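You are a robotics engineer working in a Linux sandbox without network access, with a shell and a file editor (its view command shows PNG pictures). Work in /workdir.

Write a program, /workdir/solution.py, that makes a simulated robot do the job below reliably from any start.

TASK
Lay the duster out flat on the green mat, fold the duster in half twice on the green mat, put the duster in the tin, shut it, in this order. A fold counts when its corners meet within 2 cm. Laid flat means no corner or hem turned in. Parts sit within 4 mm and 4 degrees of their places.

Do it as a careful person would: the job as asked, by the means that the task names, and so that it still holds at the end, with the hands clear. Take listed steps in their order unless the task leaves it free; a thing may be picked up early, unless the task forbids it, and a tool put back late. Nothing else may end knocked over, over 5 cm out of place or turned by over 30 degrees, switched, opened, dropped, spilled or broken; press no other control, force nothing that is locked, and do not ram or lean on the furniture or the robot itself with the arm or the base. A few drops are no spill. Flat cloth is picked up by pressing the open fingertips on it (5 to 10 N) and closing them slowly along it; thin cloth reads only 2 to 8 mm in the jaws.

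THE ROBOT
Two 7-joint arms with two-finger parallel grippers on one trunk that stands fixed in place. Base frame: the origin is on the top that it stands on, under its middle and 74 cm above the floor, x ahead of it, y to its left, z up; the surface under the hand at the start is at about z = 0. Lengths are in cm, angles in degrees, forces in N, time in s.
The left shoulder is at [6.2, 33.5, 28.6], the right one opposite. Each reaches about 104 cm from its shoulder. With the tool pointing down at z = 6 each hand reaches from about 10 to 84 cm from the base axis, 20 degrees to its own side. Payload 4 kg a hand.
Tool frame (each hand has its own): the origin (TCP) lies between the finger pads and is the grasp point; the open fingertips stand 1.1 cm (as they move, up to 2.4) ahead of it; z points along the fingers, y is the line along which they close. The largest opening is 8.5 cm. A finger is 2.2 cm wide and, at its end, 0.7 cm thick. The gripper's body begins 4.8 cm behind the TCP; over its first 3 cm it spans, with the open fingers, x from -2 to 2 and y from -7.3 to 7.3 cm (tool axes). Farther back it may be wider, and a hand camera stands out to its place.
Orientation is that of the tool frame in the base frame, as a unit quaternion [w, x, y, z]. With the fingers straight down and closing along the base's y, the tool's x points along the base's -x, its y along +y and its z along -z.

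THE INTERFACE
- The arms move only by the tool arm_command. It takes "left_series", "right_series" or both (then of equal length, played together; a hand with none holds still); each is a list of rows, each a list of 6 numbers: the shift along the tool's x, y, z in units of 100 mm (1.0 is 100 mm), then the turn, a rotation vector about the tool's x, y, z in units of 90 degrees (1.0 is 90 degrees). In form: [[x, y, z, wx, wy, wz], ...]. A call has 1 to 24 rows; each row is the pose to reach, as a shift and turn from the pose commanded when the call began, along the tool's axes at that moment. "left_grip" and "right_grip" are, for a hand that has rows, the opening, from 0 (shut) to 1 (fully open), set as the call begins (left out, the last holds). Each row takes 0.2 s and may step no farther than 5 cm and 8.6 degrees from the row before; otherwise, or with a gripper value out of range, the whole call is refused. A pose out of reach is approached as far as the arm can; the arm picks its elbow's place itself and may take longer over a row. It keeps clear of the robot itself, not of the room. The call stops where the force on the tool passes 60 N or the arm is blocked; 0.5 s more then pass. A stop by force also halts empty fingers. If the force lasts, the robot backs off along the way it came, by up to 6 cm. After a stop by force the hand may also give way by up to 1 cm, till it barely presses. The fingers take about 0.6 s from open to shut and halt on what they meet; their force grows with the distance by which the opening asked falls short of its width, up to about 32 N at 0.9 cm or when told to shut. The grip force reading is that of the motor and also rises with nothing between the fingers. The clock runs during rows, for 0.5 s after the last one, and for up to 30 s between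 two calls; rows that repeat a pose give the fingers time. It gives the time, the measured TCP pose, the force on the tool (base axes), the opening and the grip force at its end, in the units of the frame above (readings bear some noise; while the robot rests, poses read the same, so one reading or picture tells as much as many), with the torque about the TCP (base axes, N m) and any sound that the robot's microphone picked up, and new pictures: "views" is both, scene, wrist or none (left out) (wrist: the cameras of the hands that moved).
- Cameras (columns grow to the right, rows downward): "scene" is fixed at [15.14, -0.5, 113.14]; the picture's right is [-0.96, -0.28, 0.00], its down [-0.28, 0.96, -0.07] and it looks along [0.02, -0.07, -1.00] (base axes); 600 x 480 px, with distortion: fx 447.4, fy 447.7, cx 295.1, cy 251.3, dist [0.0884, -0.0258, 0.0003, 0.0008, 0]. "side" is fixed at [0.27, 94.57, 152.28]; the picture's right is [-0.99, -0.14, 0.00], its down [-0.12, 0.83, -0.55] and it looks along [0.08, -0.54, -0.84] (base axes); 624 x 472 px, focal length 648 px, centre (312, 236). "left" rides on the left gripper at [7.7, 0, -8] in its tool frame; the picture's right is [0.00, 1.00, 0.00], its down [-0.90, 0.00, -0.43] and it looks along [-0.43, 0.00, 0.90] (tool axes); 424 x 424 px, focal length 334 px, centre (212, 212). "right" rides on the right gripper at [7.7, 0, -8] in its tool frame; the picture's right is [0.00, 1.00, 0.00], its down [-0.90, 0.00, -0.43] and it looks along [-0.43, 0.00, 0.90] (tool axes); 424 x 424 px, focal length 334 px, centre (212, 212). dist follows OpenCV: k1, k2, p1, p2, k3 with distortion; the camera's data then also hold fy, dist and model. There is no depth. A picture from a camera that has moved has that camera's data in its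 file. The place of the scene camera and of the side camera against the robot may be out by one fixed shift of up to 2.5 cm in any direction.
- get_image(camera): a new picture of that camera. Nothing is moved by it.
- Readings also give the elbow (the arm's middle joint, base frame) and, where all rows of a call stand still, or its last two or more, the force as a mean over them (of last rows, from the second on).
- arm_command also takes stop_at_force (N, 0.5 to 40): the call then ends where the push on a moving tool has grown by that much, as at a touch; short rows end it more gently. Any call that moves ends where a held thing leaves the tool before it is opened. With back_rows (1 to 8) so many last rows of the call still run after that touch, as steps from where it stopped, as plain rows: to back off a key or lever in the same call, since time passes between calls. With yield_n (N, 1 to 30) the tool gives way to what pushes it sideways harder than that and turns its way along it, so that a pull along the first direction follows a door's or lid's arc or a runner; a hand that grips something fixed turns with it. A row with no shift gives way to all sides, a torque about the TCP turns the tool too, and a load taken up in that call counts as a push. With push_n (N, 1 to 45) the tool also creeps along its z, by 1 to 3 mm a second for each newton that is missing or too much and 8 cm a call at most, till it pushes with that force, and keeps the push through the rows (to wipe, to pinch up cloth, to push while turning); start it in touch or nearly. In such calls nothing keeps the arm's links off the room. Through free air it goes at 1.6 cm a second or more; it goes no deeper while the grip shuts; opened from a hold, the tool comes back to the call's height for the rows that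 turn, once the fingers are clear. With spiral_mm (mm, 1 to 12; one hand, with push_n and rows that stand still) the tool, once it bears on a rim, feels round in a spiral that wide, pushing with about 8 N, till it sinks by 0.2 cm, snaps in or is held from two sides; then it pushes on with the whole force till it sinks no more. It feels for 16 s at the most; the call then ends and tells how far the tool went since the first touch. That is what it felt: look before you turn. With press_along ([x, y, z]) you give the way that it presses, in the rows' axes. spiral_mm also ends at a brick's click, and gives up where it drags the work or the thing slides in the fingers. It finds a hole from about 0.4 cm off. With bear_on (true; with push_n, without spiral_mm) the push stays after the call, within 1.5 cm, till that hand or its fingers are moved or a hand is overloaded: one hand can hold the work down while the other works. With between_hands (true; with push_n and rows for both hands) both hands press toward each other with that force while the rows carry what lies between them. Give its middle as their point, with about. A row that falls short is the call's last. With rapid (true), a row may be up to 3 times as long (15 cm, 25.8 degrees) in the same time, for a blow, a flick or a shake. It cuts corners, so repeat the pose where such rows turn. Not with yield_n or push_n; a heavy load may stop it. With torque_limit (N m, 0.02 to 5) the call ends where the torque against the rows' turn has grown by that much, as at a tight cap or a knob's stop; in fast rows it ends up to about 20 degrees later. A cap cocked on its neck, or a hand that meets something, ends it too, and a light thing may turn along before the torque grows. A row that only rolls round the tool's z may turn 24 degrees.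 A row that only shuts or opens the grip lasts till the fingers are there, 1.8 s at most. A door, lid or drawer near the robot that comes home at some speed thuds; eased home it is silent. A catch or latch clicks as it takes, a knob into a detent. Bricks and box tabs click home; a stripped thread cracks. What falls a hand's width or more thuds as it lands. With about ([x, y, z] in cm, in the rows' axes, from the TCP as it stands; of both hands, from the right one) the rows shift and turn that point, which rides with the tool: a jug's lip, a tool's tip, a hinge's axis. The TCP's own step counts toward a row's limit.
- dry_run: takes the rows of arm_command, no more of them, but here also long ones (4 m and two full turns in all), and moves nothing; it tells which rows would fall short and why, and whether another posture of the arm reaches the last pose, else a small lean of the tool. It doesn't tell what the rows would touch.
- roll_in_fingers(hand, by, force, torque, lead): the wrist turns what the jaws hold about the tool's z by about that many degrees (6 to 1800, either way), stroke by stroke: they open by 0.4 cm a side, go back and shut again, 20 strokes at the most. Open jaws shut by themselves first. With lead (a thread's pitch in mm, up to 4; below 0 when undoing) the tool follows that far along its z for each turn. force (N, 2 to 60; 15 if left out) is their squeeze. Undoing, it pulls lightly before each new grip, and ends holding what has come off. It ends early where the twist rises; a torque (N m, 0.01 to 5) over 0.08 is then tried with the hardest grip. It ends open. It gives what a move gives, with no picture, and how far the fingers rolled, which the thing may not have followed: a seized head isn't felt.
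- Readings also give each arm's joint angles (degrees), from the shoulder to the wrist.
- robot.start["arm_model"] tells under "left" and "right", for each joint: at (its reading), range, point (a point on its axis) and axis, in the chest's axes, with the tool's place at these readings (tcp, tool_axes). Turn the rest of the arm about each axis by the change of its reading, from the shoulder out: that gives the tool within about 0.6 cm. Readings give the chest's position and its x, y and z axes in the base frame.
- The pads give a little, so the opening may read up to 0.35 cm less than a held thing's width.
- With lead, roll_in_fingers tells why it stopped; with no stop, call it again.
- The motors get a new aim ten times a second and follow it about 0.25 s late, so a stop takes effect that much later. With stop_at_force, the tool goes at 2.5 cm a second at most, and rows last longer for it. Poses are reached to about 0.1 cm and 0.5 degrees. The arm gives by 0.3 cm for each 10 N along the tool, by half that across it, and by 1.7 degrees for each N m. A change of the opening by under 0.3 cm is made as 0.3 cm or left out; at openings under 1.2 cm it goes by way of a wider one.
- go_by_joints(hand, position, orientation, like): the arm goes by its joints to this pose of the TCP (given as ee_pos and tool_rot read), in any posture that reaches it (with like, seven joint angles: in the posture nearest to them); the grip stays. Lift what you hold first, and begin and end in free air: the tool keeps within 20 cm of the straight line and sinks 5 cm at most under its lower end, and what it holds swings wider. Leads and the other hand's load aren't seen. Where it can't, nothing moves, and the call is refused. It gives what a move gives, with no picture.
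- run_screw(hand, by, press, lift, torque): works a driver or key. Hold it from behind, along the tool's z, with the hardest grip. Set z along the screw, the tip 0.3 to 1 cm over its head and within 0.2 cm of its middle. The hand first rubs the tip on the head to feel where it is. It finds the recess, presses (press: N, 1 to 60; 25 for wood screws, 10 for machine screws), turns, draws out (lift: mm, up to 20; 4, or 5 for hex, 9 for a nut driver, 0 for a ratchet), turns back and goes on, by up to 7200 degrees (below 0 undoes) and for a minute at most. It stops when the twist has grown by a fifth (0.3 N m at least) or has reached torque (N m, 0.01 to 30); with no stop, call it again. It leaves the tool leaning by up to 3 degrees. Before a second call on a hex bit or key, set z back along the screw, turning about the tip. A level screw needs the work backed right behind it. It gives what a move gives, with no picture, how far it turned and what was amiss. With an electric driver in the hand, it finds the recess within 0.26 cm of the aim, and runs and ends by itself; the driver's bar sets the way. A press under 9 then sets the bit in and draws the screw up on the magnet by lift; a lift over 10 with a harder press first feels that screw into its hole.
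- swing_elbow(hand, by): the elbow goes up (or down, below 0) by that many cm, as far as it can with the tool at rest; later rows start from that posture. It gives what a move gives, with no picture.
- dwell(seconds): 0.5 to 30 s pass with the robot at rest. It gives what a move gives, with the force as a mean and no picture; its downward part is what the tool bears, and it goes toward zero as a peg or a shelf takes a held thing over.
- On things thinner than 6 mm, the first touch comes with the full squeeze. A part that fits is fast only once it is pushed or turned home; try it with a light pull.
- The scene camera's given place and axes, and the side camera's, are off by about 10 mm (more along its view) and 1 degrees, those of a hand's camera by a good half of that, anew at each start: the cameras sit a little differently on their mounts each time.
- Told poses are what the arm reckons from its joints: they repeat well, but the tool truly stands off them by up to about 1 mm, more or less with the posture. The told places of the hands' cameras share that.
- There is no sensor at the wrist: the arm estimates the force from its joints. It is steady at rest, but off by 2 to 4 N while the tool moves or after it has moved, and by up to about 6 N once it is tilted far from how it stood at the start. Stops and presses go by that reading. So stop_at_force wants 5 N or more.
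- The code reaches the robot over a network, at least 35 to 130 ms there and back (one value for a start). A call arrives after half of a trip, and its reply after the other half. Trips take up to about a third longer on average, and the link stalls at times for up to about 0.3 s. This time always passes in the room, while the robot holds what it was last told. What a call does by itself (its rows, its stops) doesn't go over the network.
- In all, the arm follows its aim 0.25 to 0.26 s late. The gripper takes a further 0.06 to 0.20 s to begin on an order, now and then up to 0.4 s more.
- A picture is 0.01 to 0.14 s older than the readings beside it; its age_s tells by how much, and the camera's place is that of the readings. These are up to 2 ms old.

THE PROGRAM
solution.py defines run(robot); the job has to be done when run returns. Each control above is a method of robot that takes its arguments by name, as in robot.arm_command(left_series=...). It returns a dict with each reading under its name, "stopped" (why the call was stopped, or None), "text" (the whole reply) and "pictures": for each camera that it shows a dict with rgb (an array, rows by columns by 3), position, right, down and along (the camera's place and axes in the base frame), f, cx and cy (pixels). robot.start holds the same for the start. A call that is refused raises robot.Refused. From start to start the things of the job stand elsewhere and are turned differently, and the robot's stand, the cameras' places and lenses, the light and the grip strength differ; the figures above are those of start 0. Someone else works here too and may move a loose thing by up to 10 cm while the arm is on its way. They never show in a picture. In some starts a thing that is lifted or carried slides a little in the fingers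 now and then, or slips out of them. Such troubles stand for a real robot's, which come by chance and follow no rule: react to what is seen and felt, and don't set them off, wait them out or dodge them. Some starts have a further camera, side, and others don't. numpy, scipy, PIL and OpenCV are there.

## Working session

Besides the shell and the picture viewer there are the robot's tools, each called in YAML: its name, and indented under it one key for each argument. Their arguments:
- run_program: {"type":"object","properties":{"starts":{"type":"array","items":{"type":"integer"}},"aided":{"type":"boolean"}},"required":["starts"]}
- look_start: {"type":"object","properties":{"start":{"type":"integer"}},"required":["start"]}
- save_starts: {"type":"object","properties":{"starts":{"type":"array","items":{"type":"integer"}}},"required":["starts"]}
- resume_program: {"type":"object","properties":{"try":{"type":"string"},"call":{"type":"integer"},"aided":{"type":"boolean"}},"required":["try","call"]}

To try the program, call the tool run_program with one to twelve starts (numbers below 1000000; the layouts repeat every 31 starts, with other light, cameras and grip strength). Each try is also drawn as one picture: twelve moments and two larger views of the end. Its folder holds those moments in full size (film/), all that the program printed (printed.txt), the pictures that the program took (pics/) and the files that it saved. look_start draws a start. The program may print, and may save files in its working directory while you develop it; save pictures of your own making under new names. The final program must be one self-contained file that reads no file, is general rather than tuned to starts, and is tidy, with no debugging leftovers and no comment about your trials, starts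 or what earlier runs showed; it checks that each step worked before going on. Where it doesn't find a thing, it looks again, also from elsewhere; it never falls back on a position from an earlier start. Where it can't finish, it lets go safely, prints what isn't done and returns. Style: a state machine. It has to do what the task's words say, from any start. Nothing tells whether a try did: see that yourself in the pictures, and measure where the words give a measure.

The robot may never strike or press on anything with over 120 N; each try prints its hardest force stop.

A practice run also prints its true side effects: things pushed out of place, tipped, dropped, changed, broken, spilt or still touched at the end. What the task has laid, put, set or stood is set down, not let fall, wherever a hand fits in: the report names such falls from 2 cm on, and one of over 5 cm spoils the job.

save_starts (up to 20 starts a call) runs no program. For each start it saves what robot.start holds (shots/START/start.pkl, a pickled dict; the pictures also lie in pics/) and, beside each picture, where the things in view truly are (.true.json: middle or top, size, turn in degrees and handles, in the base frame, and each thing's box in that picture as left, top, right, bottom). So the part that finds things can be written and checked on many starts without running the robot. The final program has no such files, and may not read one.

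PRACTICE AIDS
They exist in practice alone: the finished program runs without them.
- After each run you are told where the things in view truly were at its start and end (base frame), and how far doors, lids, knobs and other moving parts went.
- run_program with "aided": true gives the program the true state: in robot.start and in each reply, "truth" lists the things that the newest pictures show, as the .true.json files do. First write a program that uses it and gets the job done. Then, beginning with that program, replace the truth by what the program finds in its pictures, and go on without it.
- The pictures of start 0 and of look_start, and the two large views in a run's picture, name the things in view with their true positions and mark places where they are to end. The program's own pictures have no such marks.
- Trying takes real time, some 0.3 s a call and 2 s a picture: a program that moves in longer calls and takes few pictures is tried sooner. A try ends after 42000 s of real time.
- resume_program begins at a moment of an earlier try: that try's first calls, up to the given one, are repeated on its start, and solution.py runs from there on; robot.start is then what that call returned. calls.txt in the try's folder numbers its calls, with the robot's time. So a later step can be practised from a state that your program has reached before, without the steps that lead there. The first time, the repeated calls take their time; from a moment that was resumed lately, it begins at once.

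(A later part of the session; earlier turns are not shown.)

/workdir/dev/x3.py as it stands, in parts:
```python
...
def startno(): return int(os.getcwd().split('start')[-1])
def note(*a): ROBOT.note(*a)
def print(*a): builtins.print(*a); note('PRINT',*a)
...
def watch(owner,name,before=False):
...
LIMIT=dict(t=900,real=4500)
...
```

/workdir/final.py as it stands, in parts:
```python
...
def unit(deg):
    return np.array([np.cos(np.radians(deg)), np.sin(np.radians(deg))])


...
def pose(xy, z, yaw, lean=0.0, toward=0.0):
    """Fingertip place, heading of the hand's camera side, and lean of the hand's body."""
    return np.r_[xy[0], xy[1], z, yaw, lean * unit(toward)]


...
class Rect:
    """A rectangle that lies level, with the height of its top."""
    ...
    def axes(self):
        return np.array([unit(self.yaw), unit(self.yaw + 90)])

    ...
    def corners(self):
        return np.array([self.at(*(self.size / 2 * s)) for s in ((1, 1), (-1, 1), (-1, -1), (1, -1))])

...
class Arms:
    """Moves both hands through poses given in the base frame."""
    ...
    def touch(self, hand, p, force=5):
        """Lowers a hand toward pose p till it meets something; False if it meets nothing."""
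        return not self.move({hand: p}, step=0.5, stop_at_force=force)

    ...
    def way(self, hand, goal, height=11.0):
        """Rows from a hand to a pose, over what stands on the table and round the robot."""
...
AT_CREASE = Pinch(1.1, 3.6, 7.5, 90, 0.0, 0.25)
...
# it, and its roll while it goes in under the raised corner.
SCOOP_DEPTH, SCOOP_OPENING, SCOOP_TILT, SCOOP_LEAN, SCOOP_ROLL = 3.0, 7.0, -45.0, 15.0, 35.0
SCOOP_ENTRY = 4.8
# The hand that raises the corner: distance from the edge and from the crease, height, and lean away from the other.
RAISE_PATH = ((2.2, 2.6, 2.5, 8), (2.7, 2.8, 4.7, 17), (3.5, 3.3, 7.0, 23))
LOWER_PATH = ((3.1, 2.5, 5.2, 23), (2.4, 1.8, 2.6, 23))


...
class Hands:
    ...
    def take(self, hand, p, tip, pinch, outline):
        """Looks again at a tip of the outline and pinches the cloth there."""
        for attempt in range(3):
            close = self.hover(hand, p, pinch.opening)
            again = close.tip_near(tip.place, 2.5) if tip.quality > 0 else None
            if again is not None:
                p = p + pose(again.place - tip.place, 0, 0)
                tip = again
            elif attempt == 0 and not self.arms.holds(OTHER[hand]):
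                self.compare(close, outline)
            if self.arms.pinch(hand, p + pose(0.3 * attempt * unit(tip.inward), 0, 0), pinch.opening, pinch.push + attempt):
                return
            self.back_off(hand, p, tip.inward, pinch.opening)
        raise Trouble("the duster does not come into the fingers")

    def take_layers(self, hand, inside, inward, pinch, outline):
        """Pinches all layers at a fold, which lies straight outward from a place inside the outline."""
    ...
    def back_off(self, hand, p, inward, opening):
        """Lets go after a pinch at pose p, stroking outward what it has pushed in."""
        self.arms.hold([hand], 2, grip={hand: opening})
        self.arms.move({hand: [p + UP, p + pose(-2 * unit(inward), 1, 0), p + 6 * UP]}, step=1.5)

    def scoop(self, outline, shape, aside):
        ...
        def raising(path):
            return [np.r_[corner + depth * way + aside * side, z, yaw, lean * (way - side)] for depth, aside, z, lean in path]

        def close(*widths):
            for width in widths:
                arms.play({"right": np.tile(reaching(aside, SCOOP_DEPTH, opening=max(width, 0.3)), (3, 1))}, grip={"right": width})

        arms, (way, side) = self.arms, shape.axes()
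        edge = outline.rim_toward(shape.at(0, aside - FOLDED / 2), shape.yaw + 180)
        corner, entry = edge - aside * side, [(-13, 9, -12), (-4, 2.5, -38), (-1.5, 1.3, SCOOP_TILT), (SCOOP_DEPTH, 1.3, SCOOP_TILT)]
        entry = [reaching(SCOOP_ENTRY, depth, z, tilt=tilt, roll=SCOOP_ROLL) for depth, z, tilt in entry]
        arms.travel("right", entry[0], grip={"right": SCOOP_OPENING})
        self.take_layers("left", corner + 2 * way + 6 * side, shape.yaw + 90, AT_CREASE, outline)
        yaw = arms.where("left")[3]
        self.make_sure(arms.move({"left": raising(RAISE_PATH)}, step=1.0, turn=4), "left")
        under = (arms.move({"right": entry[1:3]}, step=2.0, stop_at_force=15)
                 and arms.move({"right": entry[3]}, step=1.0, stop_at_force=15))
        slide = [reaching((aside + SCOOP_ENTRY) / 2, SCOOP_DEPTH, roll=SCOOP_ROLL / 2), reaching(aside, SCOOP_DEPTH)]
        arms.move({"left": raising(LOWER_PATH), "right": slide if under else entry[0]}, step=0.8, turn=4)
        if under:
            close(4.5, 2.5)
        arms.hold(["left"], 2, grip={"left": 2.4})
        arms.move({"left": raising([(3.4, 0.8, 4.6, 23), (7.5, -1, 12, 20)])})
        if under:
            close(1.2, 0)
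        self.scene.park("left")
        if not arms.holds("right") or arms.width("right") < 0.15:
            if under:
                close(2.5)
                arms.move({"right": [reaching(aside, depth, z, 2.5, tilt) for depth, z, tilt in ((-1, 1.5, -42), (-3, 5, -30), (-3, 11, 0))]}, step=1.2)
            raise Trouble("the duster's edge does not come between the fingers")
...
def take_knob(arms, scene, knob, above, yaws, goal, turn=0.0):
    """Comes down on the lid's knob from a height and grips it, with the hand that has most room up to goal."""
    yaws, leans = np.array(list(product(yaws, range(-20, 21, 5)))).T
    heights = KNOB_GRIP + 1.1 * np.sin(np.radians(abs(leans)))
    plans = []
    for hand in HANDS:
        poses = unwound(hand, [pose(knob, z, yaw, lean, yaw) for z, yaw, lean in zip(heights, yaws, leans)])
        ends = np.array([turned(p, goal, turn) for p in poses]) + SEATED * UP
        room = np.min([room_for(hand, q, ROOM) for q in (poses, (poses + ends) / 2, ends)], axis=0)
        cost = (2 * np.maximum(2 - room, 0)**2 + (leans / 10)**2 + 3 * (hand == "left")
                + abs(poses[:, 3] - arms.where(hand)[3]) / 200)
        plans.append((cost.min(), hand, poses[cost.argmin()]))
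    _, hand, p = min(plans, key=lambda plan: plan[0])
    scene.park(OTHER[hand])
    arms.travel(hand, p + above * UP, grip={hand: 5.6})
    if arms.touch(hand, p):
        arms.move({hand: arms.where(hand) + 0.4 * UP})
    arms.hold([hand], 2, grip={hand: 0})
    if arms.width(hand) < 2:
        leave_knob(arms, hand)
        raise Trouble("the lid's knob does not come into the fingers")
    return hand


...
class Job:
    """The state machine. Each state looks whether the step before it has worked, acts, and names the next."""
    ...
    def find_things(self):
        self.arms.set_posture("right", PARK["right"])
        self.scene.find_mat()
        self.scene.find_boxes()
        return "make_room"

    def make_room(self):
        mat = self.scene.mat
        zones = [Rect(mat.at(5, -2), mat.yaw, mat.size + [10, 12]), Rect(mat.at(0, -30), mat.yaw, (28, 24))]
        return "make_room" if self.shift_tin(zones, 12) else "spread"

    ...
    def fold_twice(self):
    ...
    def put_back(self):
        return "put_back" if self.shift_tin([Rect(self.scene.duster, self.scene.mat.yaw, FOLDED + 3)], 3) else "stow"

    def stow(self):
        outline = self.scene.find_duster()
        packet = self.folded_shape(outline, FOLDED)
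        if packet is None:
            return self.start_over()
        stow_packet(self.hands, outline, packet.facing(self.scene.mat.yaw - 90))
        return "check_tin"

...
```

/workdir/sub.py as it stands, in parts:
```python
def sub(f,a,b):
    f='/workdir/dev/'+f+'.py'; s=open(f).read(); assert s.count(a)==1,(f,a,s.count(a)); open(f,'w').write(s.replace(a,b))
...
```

```bash
cd /workdir && cp -r dev dev_041 && cat sub.py && cat > e1.py <<'EOF'
from sub import *
sub('tin','    if arms.touch(hand, p):\n','    if arms.touch(hand, p, 7):\n')
sub('hands','''SCOOP_DEPTH, SCOOP_OPENING, SCOOP_TILT, SCOOP_LEAN, SCOOP_ROLL = 3.0, 7.0, -45.0, 15.0, 35.0
SCOOP_ENTRY = 4.8
# The hand that raises the corner: distance from the edge and from the crease, height, and lean away from the other.
RAISE_PATH = ((2.2, 2.6, 2.5, 8), (2.7, 2.8, 4.7, 17), (3.5, 3.3, 7.0, 23))
LOWER_PATH = ((3.1, 2.5, 5.2, 23), (2.4, 1.8, 2.6, 23))
''','''SCOOP_DEPTH, SCOOP_OPENING, SCOOP_TILT, SCOOP_LEAN, SCOOP_ROLL = 3.5, 7.0, -45.0, 15.0, 32.0
SCOOP_ENTRY = 4.8
# The hand that raises the corner: how far from the crease it pinches, and how it turns and leans to make way.
RAISE_ASIDE, RAISE_TURN, RAISE_LEAN = 0.9, -25.0, np.array([34.0, -14.0])
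# Its distance from the edge and from the crease, its height, and the share of that turn and lean.
RAISE_PATH = ((2.8, 1.1, 2.5, 0.3), (3.3, 1.5, 4.3, 0.65), (4.0, 2.0, 6.0, 1))
LOWER_PATH = ((3.3, 1.6, 4.6, 1), (2.8, 1.1, 2.6, 1))
LEAVE_PATH = ((5, 0.5, 5.5, 1), (9, -1, 12, 0.7))
''')
sub('hands','''            return [np.r_[corner + depth * way + aside * side, z, yaw, lean * (way - side)] for depth, aside, z, lean in path]
''','''            return [np.r_[corner + depth * way + aside * side, z, yaw + share * RAISE_TURN, share * RAISE_LEAN @ shape.axes()]
                    for depth, aside, z, share in path]
''')
sub('hands','''        self.take_layers("left", corner + 2 * way + 6 * side, shape.yaw + 90, AT_CREASE, outline)
''','''        self.take_layers("left", corner + 6 * way + RAISE_ASIDE * side, shape.yaw, AT_CREASE, outline)
''')
sub('hands','raising([(3.4, 0.8, 4.6, 23), (7.5, -1, 12, 20)])','raising(LEAVE_PATH)')
sub('hands','''            if self.arms.pinch(hand, p + pose(0.3 * attempt * unit(tip.inward), 0, 0), pinch.opening, pinch.push + attempt):
                return
            self.back_off(hand, p, tip.inward, pinch.opening)
''','''            if self.arms.pinch(hand, p + pose(0.9 * attempt * unit(tip.inward), 0, 0), pinch.opening, pinch.push):
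                return
            self.back_off(hand, p, tip.inward, pinch.opening)
            pinch = pinch._replace(opening=pinch.opening + 0.5, push=pinch.push + 1)
''')
EOF
python3 e1.py; cat dev/cloth.py dev/st5.py ff.sh
```

```text
def sub(f,a,b):
    f='/workdir/dev/'+f+'.py'; s=open(f).read(); assert s.count(a)==1,(f,a,s.count(a)); open(f,'w').write(s.replace(a,b))
def cut(f,a,b,new):
    f='/workdir/dev/'+f+'.py'; s=open(f).read(); assert s.count(a)==1,(f,a,s.count(a)); i=s.index(a); j=s.index(b,i+1) if b else len(s); open(f,'w').write(s[:i]+new+s[j:])


# ---------------------------------------------------------------- the duster's outline

SIDE = 27.8
DIAGONAL = 39.1
FOLDED = SIDE / 2 + 0.2
RIM_STEP = 0.1


class Tip:
    """A point of the outline that juts out; quality tells how much it looks like a plain corner."""

    def __init__(self, place, inward, quality):
        self.place, self.inward, self.quality = place, inward, quality


def line_through(points):
    """Middle of points and their direction, from the first to the last."""
    middle = points.mean(0)
    along = np.linalg.svd(points - middle, full_matrices=False)[2][0]
    return middle, along * np.sign(along @ (points[-1] - points[0]))


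def cross(a, b):
    return a[..., 0] * b[..., 1] - a[..., 1] * b[..., 0]


class Outline(Chart):
    """The duster as seen from above: its rim, anticlockwise in even steps, and its tips."""

    def __init__(self, sights, centre, reach, z=0.3):
        super().__init__(sights, "yellow", centre, reach, RIM_STEP, z)
        self.keep_largest(RIM_STEP)
        self.tips, self.open = [], np.zeros(len(self.rim), bool)
        if self.area > 4:
            rim = gaussian_filter1d(self.rim[::-1], 1.5, axis=0, mode="wrap")
            walked = np.r_[0, np.linalg.norm(np.diff(rim, axis=0), axis=1).cumsum()]
            self.rim = np.c_[tuple(np.interp(np.arange(0, walked[-1], RIM_STEP), walked, c) for c in rim.T)]
            self.open = self.read(cv2.erode(np.uint8(self.seen | self.mask), self.disc(0.4), borderValue=0), self.rim) > 0
            self.centre = self.xy[self.mask].mean(0)
            self.find_tips()

    def stretch(self, first, last):
        return np.arange(first, last) % len(self.rim)

    def find_tips(self):
        before, after = self.rim - np.roll(self.rim, 12, 0), np.roll(self.rim, -12, 0) - self.rim
        turn = np.degrees(np.arctan2(cross(before, after), (before * after).sum(1)))
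        for i in np.flatnonzero((turn > 32) & (turn == maximum_filter1d(turn, 25, mode="wrap"))):
            if not self.open[self.stretch(i - 20, i + 20)].all():
                continue
            (a, to_tip), (b, away) = (line_through(self.rim[self.stretch(i + k, i + k + 17)]) for k in (-21, 5))
            angle = 180 - np.degrees(np.arctan2(cross(to_tip, away), to_tip @ away))
            apex = a + to_tip * cross(b - a, away) / max(cross(to_tip, away), 0.2)
            blunt = np.linalg.norm(self.rim[self.stretch(i - 5, i + 6)] - apex, axis=1).min()
            quality = np.exp(-((angle - 88) / 26)**2 - (max(blunt - 0.2, 0) / 0.3)**2)
            self.tips.append(Tip(apex if blunt < 0.4 else self.rim[i], heading(away - to_tip), quality))

    def fit(self, size):
        """The rectangle of a size whose sides follow most of the outline without cutting through it."""
        rim, half = self.rim[self.open | (self.open.sum() < 30)][::3], np.asarray(size) / 2
        tries = []
        for yaw in range(0, 180, 2):
            axes = np.array([unit(yaw), unit(yaw + 90)])
            along = self.rim @ axes.T
            tries += [Rect(np.array(c) @ axes, yaw, size) for c in product(*zip(along.min(0) + half, along.max(0) - half))]
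        gaps = np.array([rect.outside(rim) for rect in tries])
        best = tries[(np.exp(-(gaps / 0.5)**2) - 2 * (gaps > 0.8)).sum(1).argmax()]
        v = least_squares(lambda v: Rect(v[:2], v[2], size).outside(rim), np.r_[best.centre, best.yaw],
                          loss="cauchy", f_scale=0.3, max_nfev=20).x
        return Rect(v[:2], v[2], size)

    def tip_near(self, place, within):
        """The most corner-like tip near a place, if there is one."""
        return max((t for t in self.tips if dist(t.place, place) < within), key=lambda t: t.quality, default=None)

    def corner_tips(self, rect):
        """The tips at a rectangle's corners; where none is seen, the corner or the outline's nearest point stands in."""
        tips = []
        for k, corner in enumerate(rect.corners()):
            tip, gaps = self.tip_near(corner, 3.5), np.linalg.norm(self.rim - corner, axis=1)
            place = tip.place if tip else self.rim[gaps.argmin()] if self.open[gaps.argmin()] else corner
            tips.append(Tip(place, rect.yaw + 225 + 90 * k, tip.quality + 0.01 if tip else 0))
        return tips

    def share(self, rect):
        """The duster's area against a rectangle's, counting what is hidden of the rectangle as covered."""
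        hidden = ~self.seen & ~self.mask & (rect.outside(self.xy) < 0)
        return (self.area + hidden.sum() * self.cell**2) / rect.size.prod()

    def farthest(self, direction):
        """The point of the outline that lies farthest in a direction."""
        place = self.rim[(self.rim @ unit(direction)).argmax()]
        return Tip(place, heading(self.centre - place), 0)

    def rim_toward(self, place, direction):
        """Where a line from a place inside the outline leaves it."""
        offsets = self.rim - place
        return self.rim[(offsets @ unit(direction) / np.linalg.norm(offsets, axis=1)).argmax()]

    def misfit(self, rect):
        """How far (cm) the outline falls short of a rectangle at the most, and how far it juts out of it."""
        gaps = rect.outside(self.rim[self.open])
        return -gaps.min(initial=0), gaps.max(initial=0)

    def flaws(self, tips):
        """By how much (cm) the diagonals between four tips fall short, and the outline bulges beyond them."""
        corners = np.array([tip.place for tip in tips])
        sides = np.roll(corners, -1, 0) - corners
        beyond = cross(self.rim[self.open][:, None] - corners, sides) / np.maximum(np.linalg.norm(sides, axis=1), 1)
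        return DIAGONAL - np.linalg.norm(corners[:2] - corners[2:], axis=1).min(), beyond.max(initial=0)

    def differs(self, earlier):
        """Whether this outline, as far as it is seen, is not where an earlier one was."""
        rims = [self.rim[self.open][::5], earlier.rim[earlier.open][::5]]
        rims[1] = rims[1][self.read(cv2.erode(np.uint8(self.seen), self.disc(1.0)), rims[1]) > 0]
        rims[0] = rims[0][earlier.read(cv2.erode(np.uint8(earlier.seen), self.disc(1.0)), rims[0]) > 0]
        if not len(self.rim):
            return True
        gaps = np.hstack([np.linalg.norm(a[:, None] - b[::3], axis=-1).min(1) for a, b in zip(rims, (earlier.rim, self.rim))])
        return len(gaps) > 0 and np.mean(gaps > 1.5) > 0.35

STARTS=[int(s) for s in '6 13 26 9 0 18 8 7 12 3 10 14'.split()]
def idx(): return STARTS.index(startno()) if startno() in STARTS else startno()%12
LIMIT.update(t=800,real=4000)
_begin=begin
def begin(robot):
    global FLIP_ASIDE,AT_CREASE
    FLIP_ASIDE=[10.,9.][idx()//2%2]; AT_CREASE=AT_CREASE._replace(layers=[.25,.21,.25][idx()%3]); return _begin(robot)
_take_packet=take_packet
def take_packet(hands,outline,packet):
    global RAISE_PATH,AT_CREASE
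    k=idx()%2*2; note('>> S%d'%k)
    if k<2: return _take_packet(hands,outline,packet)
    keep=RAISE_PATH,AT_CREASE; RAISE_PATH=((2.2, 2.6, 2.5, 8), (2.9, 2.8, 4.5, 17), (3.8, 3.3, 6.5, 23)); AT_CREASE=AT_CREASE._replace(layers=.45)
    try: hands.scoop(outline,packet.facing(packet.yaw+180),8.)
    finally: RAISE_PATH,AT_CREASE=keep
    note('== pinch -> scooped',hands.arms.width('right')); return SCOOP_DEPTH
watch(None,'straighten_strip',True)
_p2=Arms.play
def play2(self,rows,*a,**k):
    if LIMIT.get('look') and VIEWS and not a and 'views' not in k and list(rows)==['right'] and rows['right'][-1][2]<8 and 'push_n' not in k and LIMIT['look']>1: k['views']='wrist'
    return _p2(self,rows,*a,**k)
Arms.play=play2
def looking(name):
    f=getattr(Job,name)
    def g(self):
        LIMIT['look']=2; note('>> V aside',FLIP_ASIDE,'layers',AT_CREASE.layers)
        try: return f(self)
        finally: LIMIT['look']=0
    setattr(Job,name,g)
looking('fold_twice'); looking('stow')
_so=Job.start_over
def start_over(self):
    print('START OVER')
    if self.arms.reading['time']>430: raise Enough
    return _so(self)
Job.start_over=start_over
def shut(self): raise Enough
Job.shut=shut
if os.environ.get('V')=='2':
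    def run(robot):
        job=begin(robot); job.find_things(); job.make_room(); job.scene.duster=np.array([24,15.]); job.fold_twice(); job.scene.duster=np.array([24,22.])
        job.robot._r.poly=Rect((24.7,22),0,14.2).corners(); job.put_back(); job.stow()
for n in "$@"; do (V=1 timeout 550 python3 dev/fake.py $n 2>&1 | grep -v '^[0-9]' | sed 's/^STATE //' | cut -c1-150 | uniq | tail -22 | tr '\n' ';' > /tmp/f$n.txt) & done; wait; for n in "$@"; do echo "[$n] $(cat /tmp/f$n.txt)"; done
```

```bash
cd /workdir && cat > e2.py <<'EOF'
from sub import *
sub('hands','''            if self.arms.pinch(hand, p + pose(0.9 * attempt * unit(tip.inward), 0, 0), pinch.opening, pinch.push):
                return
            self.back_off(hand, p, tip.inward, pinch.opening)
            pinch = pinch._replace(opening=pinch.opening + 0.5, push=pinch.push + 1)
''','''            if self.arms.pinch(hand, p, pinch.opening, pinch.push + attempt):
                return
            self.back_off(hand, p, tip.inward, pinch.opening)
            p, pinch = p + pose(0.8 * unit(tip.inward), 0, 0), pinch._replace(opening=pinch.opening + 0.5)
''')
EOF
python3 e2.py; cat > dev/st7.py <<'EOF'

STARTS=[int(s) for s in '125 126 128 129 135 139 140 141 143 144 145 146'.split()]
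def idx(): return STARTS.index(startno()) if startno() in STARTS else startno()%12
LIMIT.update(t=900,real=3700)
_begin=begin
def begin(robot):
    global AT_PACKET,AT_CREASE,RAISE_ASIDE,RAISE_PATH,LOWER_PATH
    AT_PACKET=AT_PACKET._replace(opening=[5.2,6.2][idx()%2])
    v=idx()%3
    if v==1:
        AT_CREASE=AT_CREASE._replace(depth=.8,opening=3.2); RAISE_ASIDE=1.3
        RAISE_PATH=((2.3,1.4,2.5,.3),(2.8,1.7,4.1,.65),(3.5,2.2,5.5,1)); LOWER_PATH=((2.8,1.8,4.4,1),(2.3,1.4,2.6,1))
    if v==2:
        RAISE_ASIDE=.3
        RAISE_PATH=((2.8,.6,2.5,.3),(3.2,1.2,4.3,.65),(3.7,1.8,6.,1)); LOWER_PATH=((3.2,1.2,4.6,1),(2.7,.6,2.6,1))
    return _begin(robot)
_take_packet=take_packet
def take_packet(hands,outline,packet):
    note('>> S%d'%(idx()%2)); return _take_packet(hands,outline,packet)
watch(None,'straighten_strip',True)
_p2=Arms.play
def play2(self,rows,*a,**k):
    if LIMIT.get('look')==2 and VIEWS and not a and 'views' not in k and list(rows)==['right'] and rows['right'][-1][2]<8 and 'push_n' not in k: k['views']='wrist'
    return _p2(self,rows,*a,**k)
Arms.play=play2
def looking(name,level):
    f=getattr(Job,name)
    def g(self):
        LIMIT['look']=level; note('>> V aside',RAISE_ASIDE,'layers',AT_CREASE.opening)
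        try: return f(self)
        finally: LIMIT['look']=0
    setattr(Job,name,g)
looking('fold_twice',2); looking('stow',1)
_so=Job.start_over
def start_over(self):
    print('START OVER')
    if self.arms.reading['time']>450: raise Enough
    return _so(self)
Job.start_over=start_over
if os.environ.get('V')=='2':
    def run(robot):
        job=begin(robot); job.find_things(); job.make_room(); job.scene.duster=np.array([24,15.]); job.fold_twice(); job.scene.duster=np.array([24,22.])
        job.robot._r.poly=Rect((24.7,22),0,14.2).corners(); job.put_back(); job.stow()
EOF
sh mk.sh st7; for n in 0 1 2; do V=2 python3 dev/fake.py $n 24.7 15 0 14 27.8 2>&1 | tail -25 | cut -c1-200; echo; done
```

```text
50 9 0.4 [('l', [31, 4, 3, -25, 14, 34], 4.1, 13), ('r', [22, 8, 3, 6, 17, -44], 3.9, 3)]
STATE put_back 62 98.0
66 2 0.1 [('r', [46, -25, 5, -36, 0, 0], 0.1, 26)]
66 3 -0.7 [('r', [46, -25, 4, -36, 0, 0], -0.7, 24)]
66 4 -1.3 [('r', [46, -25, 3, -36, 0, 0], -1.3, 23)]
66 5 -1.3 [('r', [46, -25, 2, -36, 0, 0], -1.3, 22)]
67 0 -1.3 [('r', [46, -25, 2, -36, 0, 0], -1.3, 22)]
67 1 -1.3 [('r', [46, -25, 2, -36, 0, 0], -1.3, 22)]
68 0 -1.2 [('r', [46, -25, 3, -36, 0, 0], -1.2, 24)]
68 1 -1.2 [('r', [45, -23, 3, -36, 0, 0], -1.2, 23)]
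68 2 -1.2 [('r', [44, -22, 3, -36, 0, 0], -1.2, 23)]
68 3 -1.2 [('r', [43, -21, 3, -36, 0, 0], -1.2, 22)]
68 4 -1.2 [('r', [43, -20, 3, -36, 0, 0], -1.2, 22)]
68 5 -1.2 [('r', [42, -18, 3, -36, 0, 0], -1.2, 22)]
68 6 -1.2 [('r', [41, -17, 3, -36, 0, 0], -1.2, 21)]
68 7 -1.2 [('r', [40, -16, 3, -36, 0, 0], -1.2, 21)]
68 8 0.1 [('r', [40, -15, 3, -36, 0, 0], 0.1, 21)]
69 0 0.1 [('r', [40, -15, 3, -36, 0, 0], 0.1, 21)]
69 1 0.1 [('r', [40, -15, 3, -36, 0, 0], 0.1, 20)]
69 2 0.1 [('r', [40, -15, 2, -36, 0, 0], 0.1, 19)]
69 3 0.1 [('r', [40, -15, 2, -36, 0, 0], 0.1, 18)]
70 0 -1.3 [('r', [40, -15, 2, -36, 0, 0], -1.3, 19)]
70 1 -1.3 [('r', [40, -15, 2, -36, 0, 0], -1.3, 19)]
STATE stow 71 113.0
sim 151 cpu 8

38 0 0.4 [('l', [30, 2, 1, 0, 0, -4], 4.7, 24)]
38 1 0.5 [('l', [30, 2, 1, 0, 0, -4], 4.3, 23)]
49 5 -0.0 [('r', [25, 7, 3, 38, 17, -44], 3.9, 10)]
50 0 0.1 [('l', [30, 4, 5, -25, 14, 34], 6.7, 11), ('r', [25, 7, 3, 35, 17, -44], 3.9, 10)]
50 1 0.3 [('l', [30, 4, 5, -25, 14, 34], 6.5, 11), ('r', [24, 7, 3, 32, 17, -44], 3.9, 10)]
50 4 0.5 [('l', [30, 4, 4, -25, 14, 34], 5.9, 12), ('r', [23, 7, 3, 22, 17, -44], 4.0, 7)]
50 5 0.3 [('l', [30, 4, 4, -25, 14, 34], 5.5, 12), ('r', [23, 7, 3, 19, 17, -44], 4.0, 6)]
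50 6 0.2 [('l', [30, 4, 4, -25, 14, 34], 5.1, 12), ('r', [23, 7, 3, 16, 17, -44], 3.9, 6)]
50 7 0.1 [('l', [30, 4, 3, -25, 14, 34], 4.8, 12), ('r', [22, 7, 3, 13, 17, -44], 3.9, 5)]
50 8 0.1 [('l', [30, 4, 3, -25, 14, 34], 4.4, 13), ('r', [22, 8, 3, 9, 17, -44], 3.9, 4)]
50 9 0.0 [('l', [30, 3, 3, -25, 14, 34], 4.1, 13), ('r', [22, 8, 3, 6, 17, -44], 3.9, 3)]
STATE put_back 62 97.4
66 2 0.1 [('r', [45, -6, 5, 90, 0, 0], 0.1, 33)]
66 3 -0.7 [('r', [45, -6, 4, 90, 0, 0], -0.7, 32)]
66 4 -1.3 [('r', [45, -6, 3, 90, 0, 0], -1.3, 31)]
66 5 -1.3 [('r', [45, -6, 2, 90, 0, 0], -1.3, 30)]
67 0 -1.3 [('r', [45, -6, 2, 90, 0, 0], -1.3, 30)]
67 1 -1.3 [('r', [45, -6, 2, 90, 0, 0], -1.3, 30)]
68 0 -1.2 [('r', [45, -6, 3, 90, 0, 0], -1.2, 31)]
68 1 -1.2 [('r', [43, -7, 3, 92, 0, 0], -1.2, 30)]
68 2 -0.6 [('r', [42, -7, 3, 94, 0, 0], -0.6, 28)]
70 0 -1.3 [('r', [35, -8, 2, 104, 0, 0], -1.3, 19)]
70 1 -1.3 [('r', [35, -8, 2, 104, 0, 0], -1.3, 19)]
STATE stow 71 113.2
sim 154 cpu 8

30 0 -1.3 [('r', [38, -23, 2, 111, 0, 0], -1.3, 13)]
30 1 -1.3 [('r', [38, -23, 2, 111, 0, 0], -1.3, 13)]
STATE fold_twice 31 44.8
49 4 0.2 [('r', [25, 7, 3, 38, 17, -44], 3.9, 11)]
50 0 0.4 [('l', [30, 5, 6, -25, 14, 34], 7.2, 12), ('r', [25, 7, 3, 35, 17, -44], 3.9, 10)]
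50 4 0.4 [('l', [31, 4, 5, -25, 14, 34], 6.1, 13), ('r', [23, 7, 3, 22, 17, -44], 4.0, 7)]
50 5 0.3 [('l', [31, 4, 4, -25, 14, 34], 5.7, 13), ('r', [23, 7, 3, 19, 17, -44], 4.0, 6)]
50 6 0.2 [('l', [31, 4, 4, -25, 14, 34], 5.3, 13), ('r', [23, 7, 3, 16, 17, -44], 3.9, 6)]
50 7 0.2 [('l', [31, 4, 3, -25, 14, 34], 4.9, 14), ('r', [22, 7, 3, 13, 17, -44], 3.9, 5)]
50 8 0.2 [('l', [31, 4, 3, -25, 14, 34], 4.5, 14), ('r', [22, 8, 3, 9, 17, -44], 3.9, 4)]
50 9 0.2 [('l', [31, 4, 3, -25, 14, 34], 4.1, 14), ('r', [22, 8, 3, 6, 17, -44], 3.9, 3)]
STATE put_back 62 97.8
66 2 0.1 [('r', [43, -11, 5, 21, 0, 0], 0.1, 28)]
66 3 -0.7 [('r', [43, -11, 4, 21, 0, 0], -0.7, 27)]
66 4 -1.3 [('r', [43, -11, 3, 21, 0, 0], -1.3, 26)]
66 5 -1.3 [('r', [43, -11, 2, 21, 0, 0], -1.3, 24)]
67 0 -1.3 [('r', [43, -11, 2, 21, 0, 0], -1.3, 24)]
67 1 -1.3 [('r', [43, -11, 2, 21, 0, 0], -1.3, 24)]
68 0 -1.2 [('r', [43, -11, 3, 21, 0, 0], -1.2, 26)]
68 1 -1.2 [('r', [42, -10, 3, 21, 0, 0], -1.2, 26)]
68 2 -0.4 [('r', [42, -9, 3, 21, 0, 0], -0.4, 26)]
70 0 -1.3 [('r', [39, -3, 2, 21, 0, 0], -1.3, 26)]
70 1 -1.3 [('r', [39, -3, 2, 21, 0, 0], -1.3, 26)]
STATE stow 71 112.4
sim 150 cpu 8
```

run_program:
  starts: [125,126,128,129,135,139,140,141,143,144,145,146]
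  aided: true

```text
start 125: the program ran to its end; ended at 578 s after 292 calls; force stops 0; side effects: none; picture: runs/042_start125/film.png
truly, at the start (base frame, cm): duster middle [5.0, -14.7, 1.8], its own corners [[0.4, -10.9, 0.1], [0.7, -24.5, 0.1], [6.0, -25.1, 3.4], [10.7, -6.0, 0.1]], 35% lying open; green mat top [15.0, 17.0, 0.2], turned -90.0 degrees; tin top [43.7, -6.2, 0.5], turned 14.0 degrees; tin middle [43.8, -6.2, 2.6], turned 14.0 degrees; tin lid middle [40.9, -32.4, 1.8], turned -85.0 degrees
truly, at the end (base frame, cm): duster middle [23.6, 22.8, 0.8], its own corners [[16.5, 29.5, 2.1], [16.6, 29.5, 0.6], [18.2, 29.1, 0.8], [17.6, 27.8, 1.1]], 27% lying open; green mat top [15.0, 17.0, 0.2], turned -90.0 degrees; tin top [53.9, -6.1, 0.4], turned 0.0 degrees; tin middle [53.9, -6.1, 2.5], turned 0.0 degrees; tin lid middle [40.9, -32.4, 1.8], turned -85.0 degrees; new screen middle [24.0, 46.5, 1.3], turned -90.0 degrees; screen rest middle [23.5, 46.5, 0.6], turned -90.0 degrees; red battery cover middle [17.5, 64.0, 2.4], turned -90.0 degrees; yellow scrap tray middle [8.0, 45.5, 1.3], turned -90.0 degrees; inner frame middle [17.5, 64.0, 2.4], turned -90.0 degrees; keypad phone leaflet middle [43.4, 64.0, 13.3], turned -90.0 degrees
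ENOUGH

start 126: the program ran to its end; ended at 497 s after 242 calls; force stops 0; side effects: none; picture: runs/042_start126/film.png
truly, at the start (base frame, cm): duster middle [5.7, -14.9, 1.7], its own corners [[2.1, -11.6, 0.1], [3.3, -24.8, 0.1], [6.3, -25.8, 1.2], [14.4, -6.0, 0.1]], 36% lying open; green mat top [15.0, 17.0, 0.2], turned -90.0 degrees; tin top [42.1, -11.9, 0.4], turned -159.0 degrees; tin middle [42.1, -11.9, 2.5], turned -159.0 degrees; tin lid middle [27.0, -42.7, 1.8], turned 136.0 degrees
truly, at the end (base frame, cm): duster middle [43.3, -14.8, 1.2], its own corners [[34.6, -11.4, 0.6], [34.8, -9.9, 0.5], [35.1, -11.7, 0.5], [36.2, -12.7, 0.5]], 25% lying open; green mat top [15.0, 17.0, 0.2], turned -90.0 degrees; tin top [42.3, -12.0, 0.4], turned -158.0 degrees; tin middle [42.3, -12.0, 2.5], turned -158.0 degrees; tin lid middle [42.4, -12.1, 6.1], turned 112.0 degrees; red battery cover middle [17.5, 64.0, 2.4], turned -90.0 degrees; inner frame middle [17.5, 64.0, 2.4], turned -90.0 degrees; keypad phone leaflet middle [43.4, 64.0, 13.3], turned -90.0 degrees; new screen middle [24.0, 46.5, 1.3], turned -90.0 degrees; screen rest middle [23.5, 46.5, 0.6], turned -90.0 degrees; yellow scrap tray middle [8.0, 45.5, 1.3], turned -90.0 degrees
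ENOUGH

start 128: the program ran to its end; ended at 489 s after 228 calls; force stops 0; side effects: none; picture: runs/042_start128/film.png
truly, at the start (base frame, cm): duster middle [9.5, -15.5, 1.7], its own corners [[5.4, -13.0, 0.1], [11.1, -24.6, 0.6], [14.1, -25.8, 0.5], [13.3, -2.4, 0.1]], 39% lying open; green mat top [15.0, 17.0, 0.2], turned -90.0 degrees; tin top [41.3, -15.0, 0.4], turned -140.0 degrees; tin middle [41.3, -15.0, 2.5], turned -140.0 degrees; tin lid middle [27.8, -41.8, 1.8], turned -78.0 degrees
truly, at the end (base frame, cm): duster middle [42.0, -15.9, 1.1], its own corners [[32.6, -17.1, 0.8], [32.3, -15.1, 0.6], [33.7, -18.7, 0.5], [33.4, -15.0, 0.5]], 26% lying open; green mat top [15.0, 17.0, 0.2], turned -90.0 degrees; tin top [41.7, -15.1, 0.4], turned -140.0 degrees; tin middle [41.7, -15.1, 2.5], turned -140.0 degrees; tin lid middle [41.8, -15.1, 6.1], turned -50.0 degrees; red battery cover middle [17.5, 64.0, 2.4], turned -90.0 degrees; inner frame middle [17.5, 64.0, 2.4], turned -90.0 degrees; keypad phone leaflet middle [43.4, 64.1, 13.3], turned -90.0 degrees; new screen middle [24.0, 46.5, 1.3], turned -90.0 degrees; screen rest middle [23.5, 46.5, 0.6], turned -90.0 degrees; yellow scrap tray middle [8.0, 45.5, 1.3], turned -90.0 degrees

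start 129: the program ran to its end; ended at 510 s after 233 calls; force stops 0; side effects: none; picture: runs/042_start129/film.png
truly, at the start (base frame, cm): duster middle [7.7, -16.3, 1.8], its own corners [[2.5, -15.2, 0.1], [7.8, -26.5, 0.1], [8.5, -26.4, 0.5], [12.1, -3.9, 0.1]], 30% lying open; green mat top [15.0, 17.0, 0.2], turned -90.0 degrees; tin top [45.0, -8.5, 0.4], turned -13.0 degrees; tin middle [45.0, -8.5, 2.5], turned -13.0 degrees; tin lid middle [37.2, -36.5, 1.8], turned -63.0 degrees
truly, at the end (base frame, cm): duster middle [44.4, -9.4, 0.8], its own corners [[39.1, -1.6, 0.6], [39.8, -0.6, 0.5], [38.6, -2.8, 0.6], [38.8, -2.7, 0.5]], 27% lying open; green mat top [15.0, 17.0, 0.2], turned -90.0 degrees; tin top [45.1, -8.6, 0.4], turned -14.0 degrees; tin middle [45.1, -8.6, 2.5], turned -14.0 degrees; tin lid middle [45.0, -8.6, 6.1], turned -104.0 degrees; red battery cover middle [17.5, 64.0, 2.4], turned -90.0 degrees; inner frame middle [17.5, 64.0, 2.4], turned -90.0 degrees; keypad phone leaflet middle [43.6, 64.1, 13.3], turned -90.0 degrees; new screen middle [24.0, 46.5, 1.3], turned -90.0 degrees; screen rest middle [23.5, 46.5, 0.6], turned -90.0 degrees; yellow scrap tray middle [8.0, 45.5, 1.3], turned -90.0 degrees

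start 135: the program ran to its end; ended at 455 s after 224 calls; force stops 0; side effects: none; picture: runs/042_start135/film.png
truly, at the start (base frame, cm): duster middle [7.4, -16.6, 1.5], its own corners [[6.2, -13.6, 0.1], [5.0, -26.4, 2.2], [8.5, -26.6, 0.1], [14.1, -4.7, 0.1]], 35% lying open; green mat top [15.0, 17.0, 0.2], turned -90.0 degrees; tin top [41.4, -9.1, 0.4], turned -145.0 degrees; tin middle [41.4, -9.1, 2.5], turned -145.0 degrees; tin lid middle [32.9, -38.6, 1.8], turned -163.0 degrees
truly, at the end (base frame, cm): duster middle [42.2, -10.2, 0.9], its own corners [[32.8, -9.0, 0.6], [32.7, -7.3, 0.5], [33.5, -9.6, 0.8], [33.6, -9.4, 0.5]], 27% lying open; green mat top [15.0, 17.0, 0.2], turned -90.0 degrees; tin top [41.7, -9.2, 0.4], turned -145.0 degrees; tin middle [41.7, -9.2, 2.5], turned -145.0 degrees; tin lid middle [41.7, -9.3, 6.1], turned -145.0 degrees; keypad phone leaflet middle [43.7, 64.3, 13.3], turned -89.0 degrees; new screen middle [24.0, 46.5, 1.3], turned -90.0 degrees; screen rest middle [23.5, 46.5, 0.6], turned -90.0 degrees; yellow scrap tray middle [8.0, 45.5, 1.3], turned -90.0 degrees

start 139: the program ran to its end; ended at 553 s after 266 calls; force stops 0; side effects: none; picture: runs/042_start139/film.png
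truly, at the start (base frame, cm): duster middle [8.5, -16.4, 1.4], its own corners [[6.7, -13.1, 0.1], [5.7, -26.5, 0.1], [8.9, -26.9, 0.1], [12.5, -7.2, 0.1]], 32% lying open; green mat top [15.0, 17.0, 0.2], turned -90.0 degrees; tin top [40.8, -14.2, 0.4], turned -88.0 degrees; tin middle [40.8, -14.2, 2.5], turned -88.0 degrees; tin lid middle [41.6, -40.0, 1.8], turned 34.0 degrees
truly, at the end (base frame, cm): duster middle [24.0, 22.2, 0.9], its own corners [[17.7, 28.4, 0.7], [18.1, 28.7, 2.5], [19.5, 30.8, 1.0], [18.2, 27.1, 0.4]], 26% lying open; green mat top [15.0, 17.0, 0.2], turned -90.0 degrees; tin middle [52.9, -14.2, 2.5], turned -90.0 degrees; tin lid middle [41.6, -40.0, 1.8], turned 34.0 degrees; new screen middle [24.0, 46.5, 1.3], turned -90.0 degrees; screen rest middle [23.5, 46.5, 0.6], turned -90.0 degrees; red battery cover middle [17.5, 64.0, 2.4], turned -90.0 degrees; inner frame middle [17.5, 64.0, 2.4], turned -90.0 degrees; yellow scrap tray middle [8.0, 45.5, 1.3], turned -90.0 degrees; keypad phone leaflet middle [43.9, 64.4, 13.3], turned -89.0 degrees
ENOUGH

start 140: the program ran to its end; ended at 446 s after 217 calls; force stops 0; side effects: none; picture: runs/042_start140/film.png
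truly, at the start (base frame, cm): duster middle [6.5, -16.4, 1.9], its own corners [[2.0, -12.1, 0.1], [3.5, -24.8, 0.2], [3.7, -22.7, 0.3], [14.1, -4.4, 0.2]], 27% lying open; green mat top [15.0, 17.0, 0.2], turned -90.0 degrees; tin top [37.9, -13.7, 0.4], turned 18.0 degrees; tin middle [37.9, -13.7, 2.5], turned 18.0 degrees; tin lid middle [34.2, -42.9, 1.8], turned 23.0 degrees
truly, at the end (base frame, cm): duster middle [37.4, -14.0, 1.1], its own corners [[28.8, -11.6, 0.5], [28.8, -10.1, 0.5], [28.7, -13.8, 0.7], [29.5, -8.8, 0.7]], 26% lying open; green mat top [15.0, 17.0, 0.2], turned -90.0 degrees; tin top [38.0, -13.7, 0.4], turned 18.0 degrees; tin middle [38.0, -13.7, 2.5], turned 18.0 degrees; tin lid middle [38.1, -13.7, 6.1], turned 18.0 degrees; red battery cover middle [17.5, 64.0, 2.4], turned -90.0 degrees; inner frame middle [17.5, 64.0, 2.4], turned -90.0 degrees; keypad phone leaflet middle [43.8, 64.3, 13.3], turned -89.0 degrees; new screen middle [24.0, 46.5, 1.3], turned -90.0 degrees; screen rest middle [23.5, 46.5, 0.6], turned -90.0 degrees; yellow scrap tray middle [8.0, 45.5, 1.3], turned -90.0 degrees

start 141: the program ran to its end; ended at 489 s after 228 calls; force stops 0; side effects: none; picture: runs/042_start141/film.png
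truly, at the start (base frame, cm): duster middle [5.8, -16.9, 1.6], its own corners [[4.5, -13.2, 0.1], [4.4, -25.8, 0.2], [6.6, -27.1, 0.1], [14.0, -6.1, 0.1]], 34% lying open; green mat top [15.0, 17.0, 0.2], turned -90.0 degrees; tin top [36.8, -12.3, 0.4], turned -82.0 degrees; tin middle [36.8, -12.3, 2.5], turned -82.0 degrees; tin lid middle [41.7, -38.4, 1.8], turned 111.0 degrees
truly, at the end (base frame, cm): duster middle [36.6, -13.2, 0.9], its own corners [[29.0, -7.4, 0.6], [30.1, -5.7, 0.5], [29.3, -8.6, 0.7], [29.5, -8.2, 0.5]], 27% lying open; green mat top [15.0, 17.0, 0.2], turned -90.0 degrees; tin top [36.8, -12.5, 0.4], turned -82.0 degrees; tin middle [36.8, -12.5, 2.5], turned -82.0 degrees; tin lid middle [36.9, -12.4, 6.1], turned 98.0 degrees; keypad phone leaflet middle [43.8, 64.9, 13.3], turned -89.0 degrees; new screen middle [24.0, 46.5, 1.3], turned -90.0 degrees; screen rest middle [23.5, 46.5, 0.6], turned -90.0 degrees; yellow scrap tray middle [8.0, 45.5, 1.3], turned -90.0 degrees

start 143: the program ran to its end; ended at 487 s after 216 calls; force stops 0; side effects: none; picture: runs/042_start143/film.png
truly, at the start (base frame, cm): duster middle [11.2, -17.8, 1.9], its own corners [[6.4, -14.6, 0.1], [10.1, -27.7, 0.6], [17.0, -27.5, 0.2], [15.0, -5.8, 0.2]], 35% lying open; green mat top [15.0, 17.0, 0.2], turned -90.0 degrees; tin top [32.1, -17.3, 0.4], turned -89.0 degrees; tin middle [32.1, -17.3, 2.5], turned -89.0 degrees; tin lid middle [29.7, -44.0, 1.8], turned 13.0 degrees
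truly, at the end (base frame, cm): duster middle [33.1, -17.6, 0.9], its own corners [[25.9, -11.4, 1.2], [26.5, -10.1, 0.5], [26.2, -12.4, 0.7], [26.6, -12.0, 0.5]], 27% lying open; green mat top [15.0, 17.0, 0.2], turned -90.0 degrees; tin top [33.4, -17.3, 0.4], turned -89.0 degrees; tin middle [33.4, -17.3, 2.5], turned -89.0 degrees; tin lid middle [33.5, -17.2, 6.1], turned 1.0 degrees; keypad phone leaflet middle [43.4, 64.0, 13.3], turned -90.0 degrees; new screen middle [24.0, 46.5, 1.3], turned -90.0 degrees; screen rest middle [23.5, 46.5, 0.6], turned -90.0 degrees; yellow scrap tray middle [8.0, 45.5, 1.3], turned -90.0 degrees

start 144: the program ran to its end; ended at 587 s after 288 calls; force stops 0; side effects: none; picture: runs/042_start144/film.png
truly, at the start (base frame, cm): duster middle [9.0, -16.4, 1.8], its own corners [[4.9, -11.6, 0.1], [5.7, -23.6, 0.2], [12.4, -27.9, 0.1], [15.7, -4.9, 0.2]], 35% lying open; green mat top [15.0, 17.0, 0.2], turned -90.0 degrees; tin top [48.9, 1.9, 0.4], turned 79.0 degrees; tin middle [48.9, 1.9, 2.5], turned 79.0 degrees; tin lid middle [39.7, -37.2, 1.8], turned -146.0 degrees
truly, at the end (base frame, cm): duster middle [49.6, 1.2, 0.9], its own corners [[41.7, -4.2, 0.6], [41.1, -3.9, 0.5], [43.1, -4.6, 0.6], [42.9, -4.3, 0.5]], 27% lying open; green mat top [15.0, 17.0, 0.2], turned -90.0 degrees; tin top [49.0, 1.9, 0.4], turned 79.0 degrees; tin middle [49.0, 1.9, 2.5], turned 79.0 degrees; tin lid middle [46.1, -37.8, 1.8], turned 180.0 degrees; red battery cover middle [17.5, 64.0, 2.4], turned -90.0 degrees; inner frame middle [17.5, 64.0, 2.4], turned -90.0 degrees; keypad phone leaflet middle [42.9, 67.0, 13.3], turned -89.0 degrees; new screen middle [24.0, 46.5, 1.3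], turned -90.0 degrees; screen rest middle [23.5, 46.5, 0.6], turned -90.0 degrees; yellow scrap tray middle [8.0, 45.5, 1.3], turned -90.0 degrees
shut: the lid's knob does not come into the fingers
ENOUGH

start 145: the program ran to its end; ended at 469 s after 216 calls; force stops 0; side effects: none; picture: runs/042_start145/film.png
truly, at the start (base frame, cm): duster middle [9.9, -14.8, 1.7], its own corners [[5.4, -10.1, 0.1], [6.1, -22.1, 1.2], [11.0, -24.4, 3.0], [14.9, -2.1, 0.1]], 35% lying open; green mat top [15.0, 17.0, 0.2], turned -90.0 degrees; tin top [45.0, -9.9, 0.4], turned 134.0 degrees; tin middle [45.0, -9.9, 2.5], turned 134.0 degrees; tin lid middle [42.0, -38.3, 1.8], turned 36.0 degrees
truly, at the end (base frame, cm): duster middle [44.8, -10.9, 0.9], its own corners [[35.6, -12.5, 1.7], [35.1, -10.7, 1.3], [36.2, -12.0, 0.8], [36.1, -11.4, 0.5]], 27% lying open; green mat top [15.0, 17.0, 0.2], turned -90.0 degrees; tin top [45.0, -9.9, 0.4], turned 134.0 degrees; tin middle [45.0, -9.9, 2.5], turned 134.0 degrees; tin lid middle [45.1, -9.8, 6.1], turned 44.0 degrees; red battery cover middle [17.5, 64.0, 2.4], turned -90.0 degrees; inner frame middle [17.5, 64.0, 2.4], turned -90.0 degrees; keypad phone leaflet middle [43.6, 64.1, 13.3], turned -90.0 degrees; new screen middle [24.0, 46.5, 1.3], turned -90.0 degrees; screen rest middle [23.5, 46.5, 0.6], turned -90.0 degrees; yellow scrap tray middle [8.0, 45.5, 1.3], turned -90.0 degrees

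start 146: the program ran to its end; ended at 483 s after 240 calls; force stops 0; side effects: none; picture: runs/042_start146/film.png
truly, at the start (base frame, cm): duster middle [6.4, -16.7, 2.0], its own corners [[4.3, -12.2, 0.1], [3.0, -26.5, 0.1], [9.0, -27.5, 0.1], [12.1, -6.0, 0.1]], 35% lying open; green mat top [15.0, 17.0, 0.2], turned -90.0 degrees; tin top [36.5, -13.7, 0.4], turned 95.0 degrees; tin middle [36.5, -13.7, 2.5], turned 95.0 degrees; tin lid middle [34.8, -42.9, 1.8], turned 176.0 degrees
truly, at the end (base frame, cm): duster middle [36.9, -17.2, 1.5], its own corners [[30.4, -12.3, 1.4], [30.4, -11.0, 0.6], [29.6, -11.9, 0.5], [31.4, -13.5, 0.5]], 23% lying open; green mat top [15.0, 17.0, 0.2], turned -90.0 degrees; tin top [36.5, -13.9, 0.4], turned 95.0 degrees; tin middle [36.5, -13.9, 2.5], turned 95.0 degrees; tin lid middle [34.8, -42.9, 1.8], turned 176.0 degrees; red battery cover middle [17.5, 64.0, 2.4], turned -90.0 degrees; inner frame middle [17.5, 64.0, 2.4], turned -90.0 degrees; keypad phone leaflet middle [43.5, 64.0, 13.3], turned -90.0 degrees; new screen middle [24.0, 46.5, 1.3], turned -90.0 degrees; screen rest middle [23.5, 46.5, 0.6], turned -90.0 degrees; yellow scrap tray middle [8.0, 45.5, 1.3], turned -90.0 degrees
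ENOUGH
```

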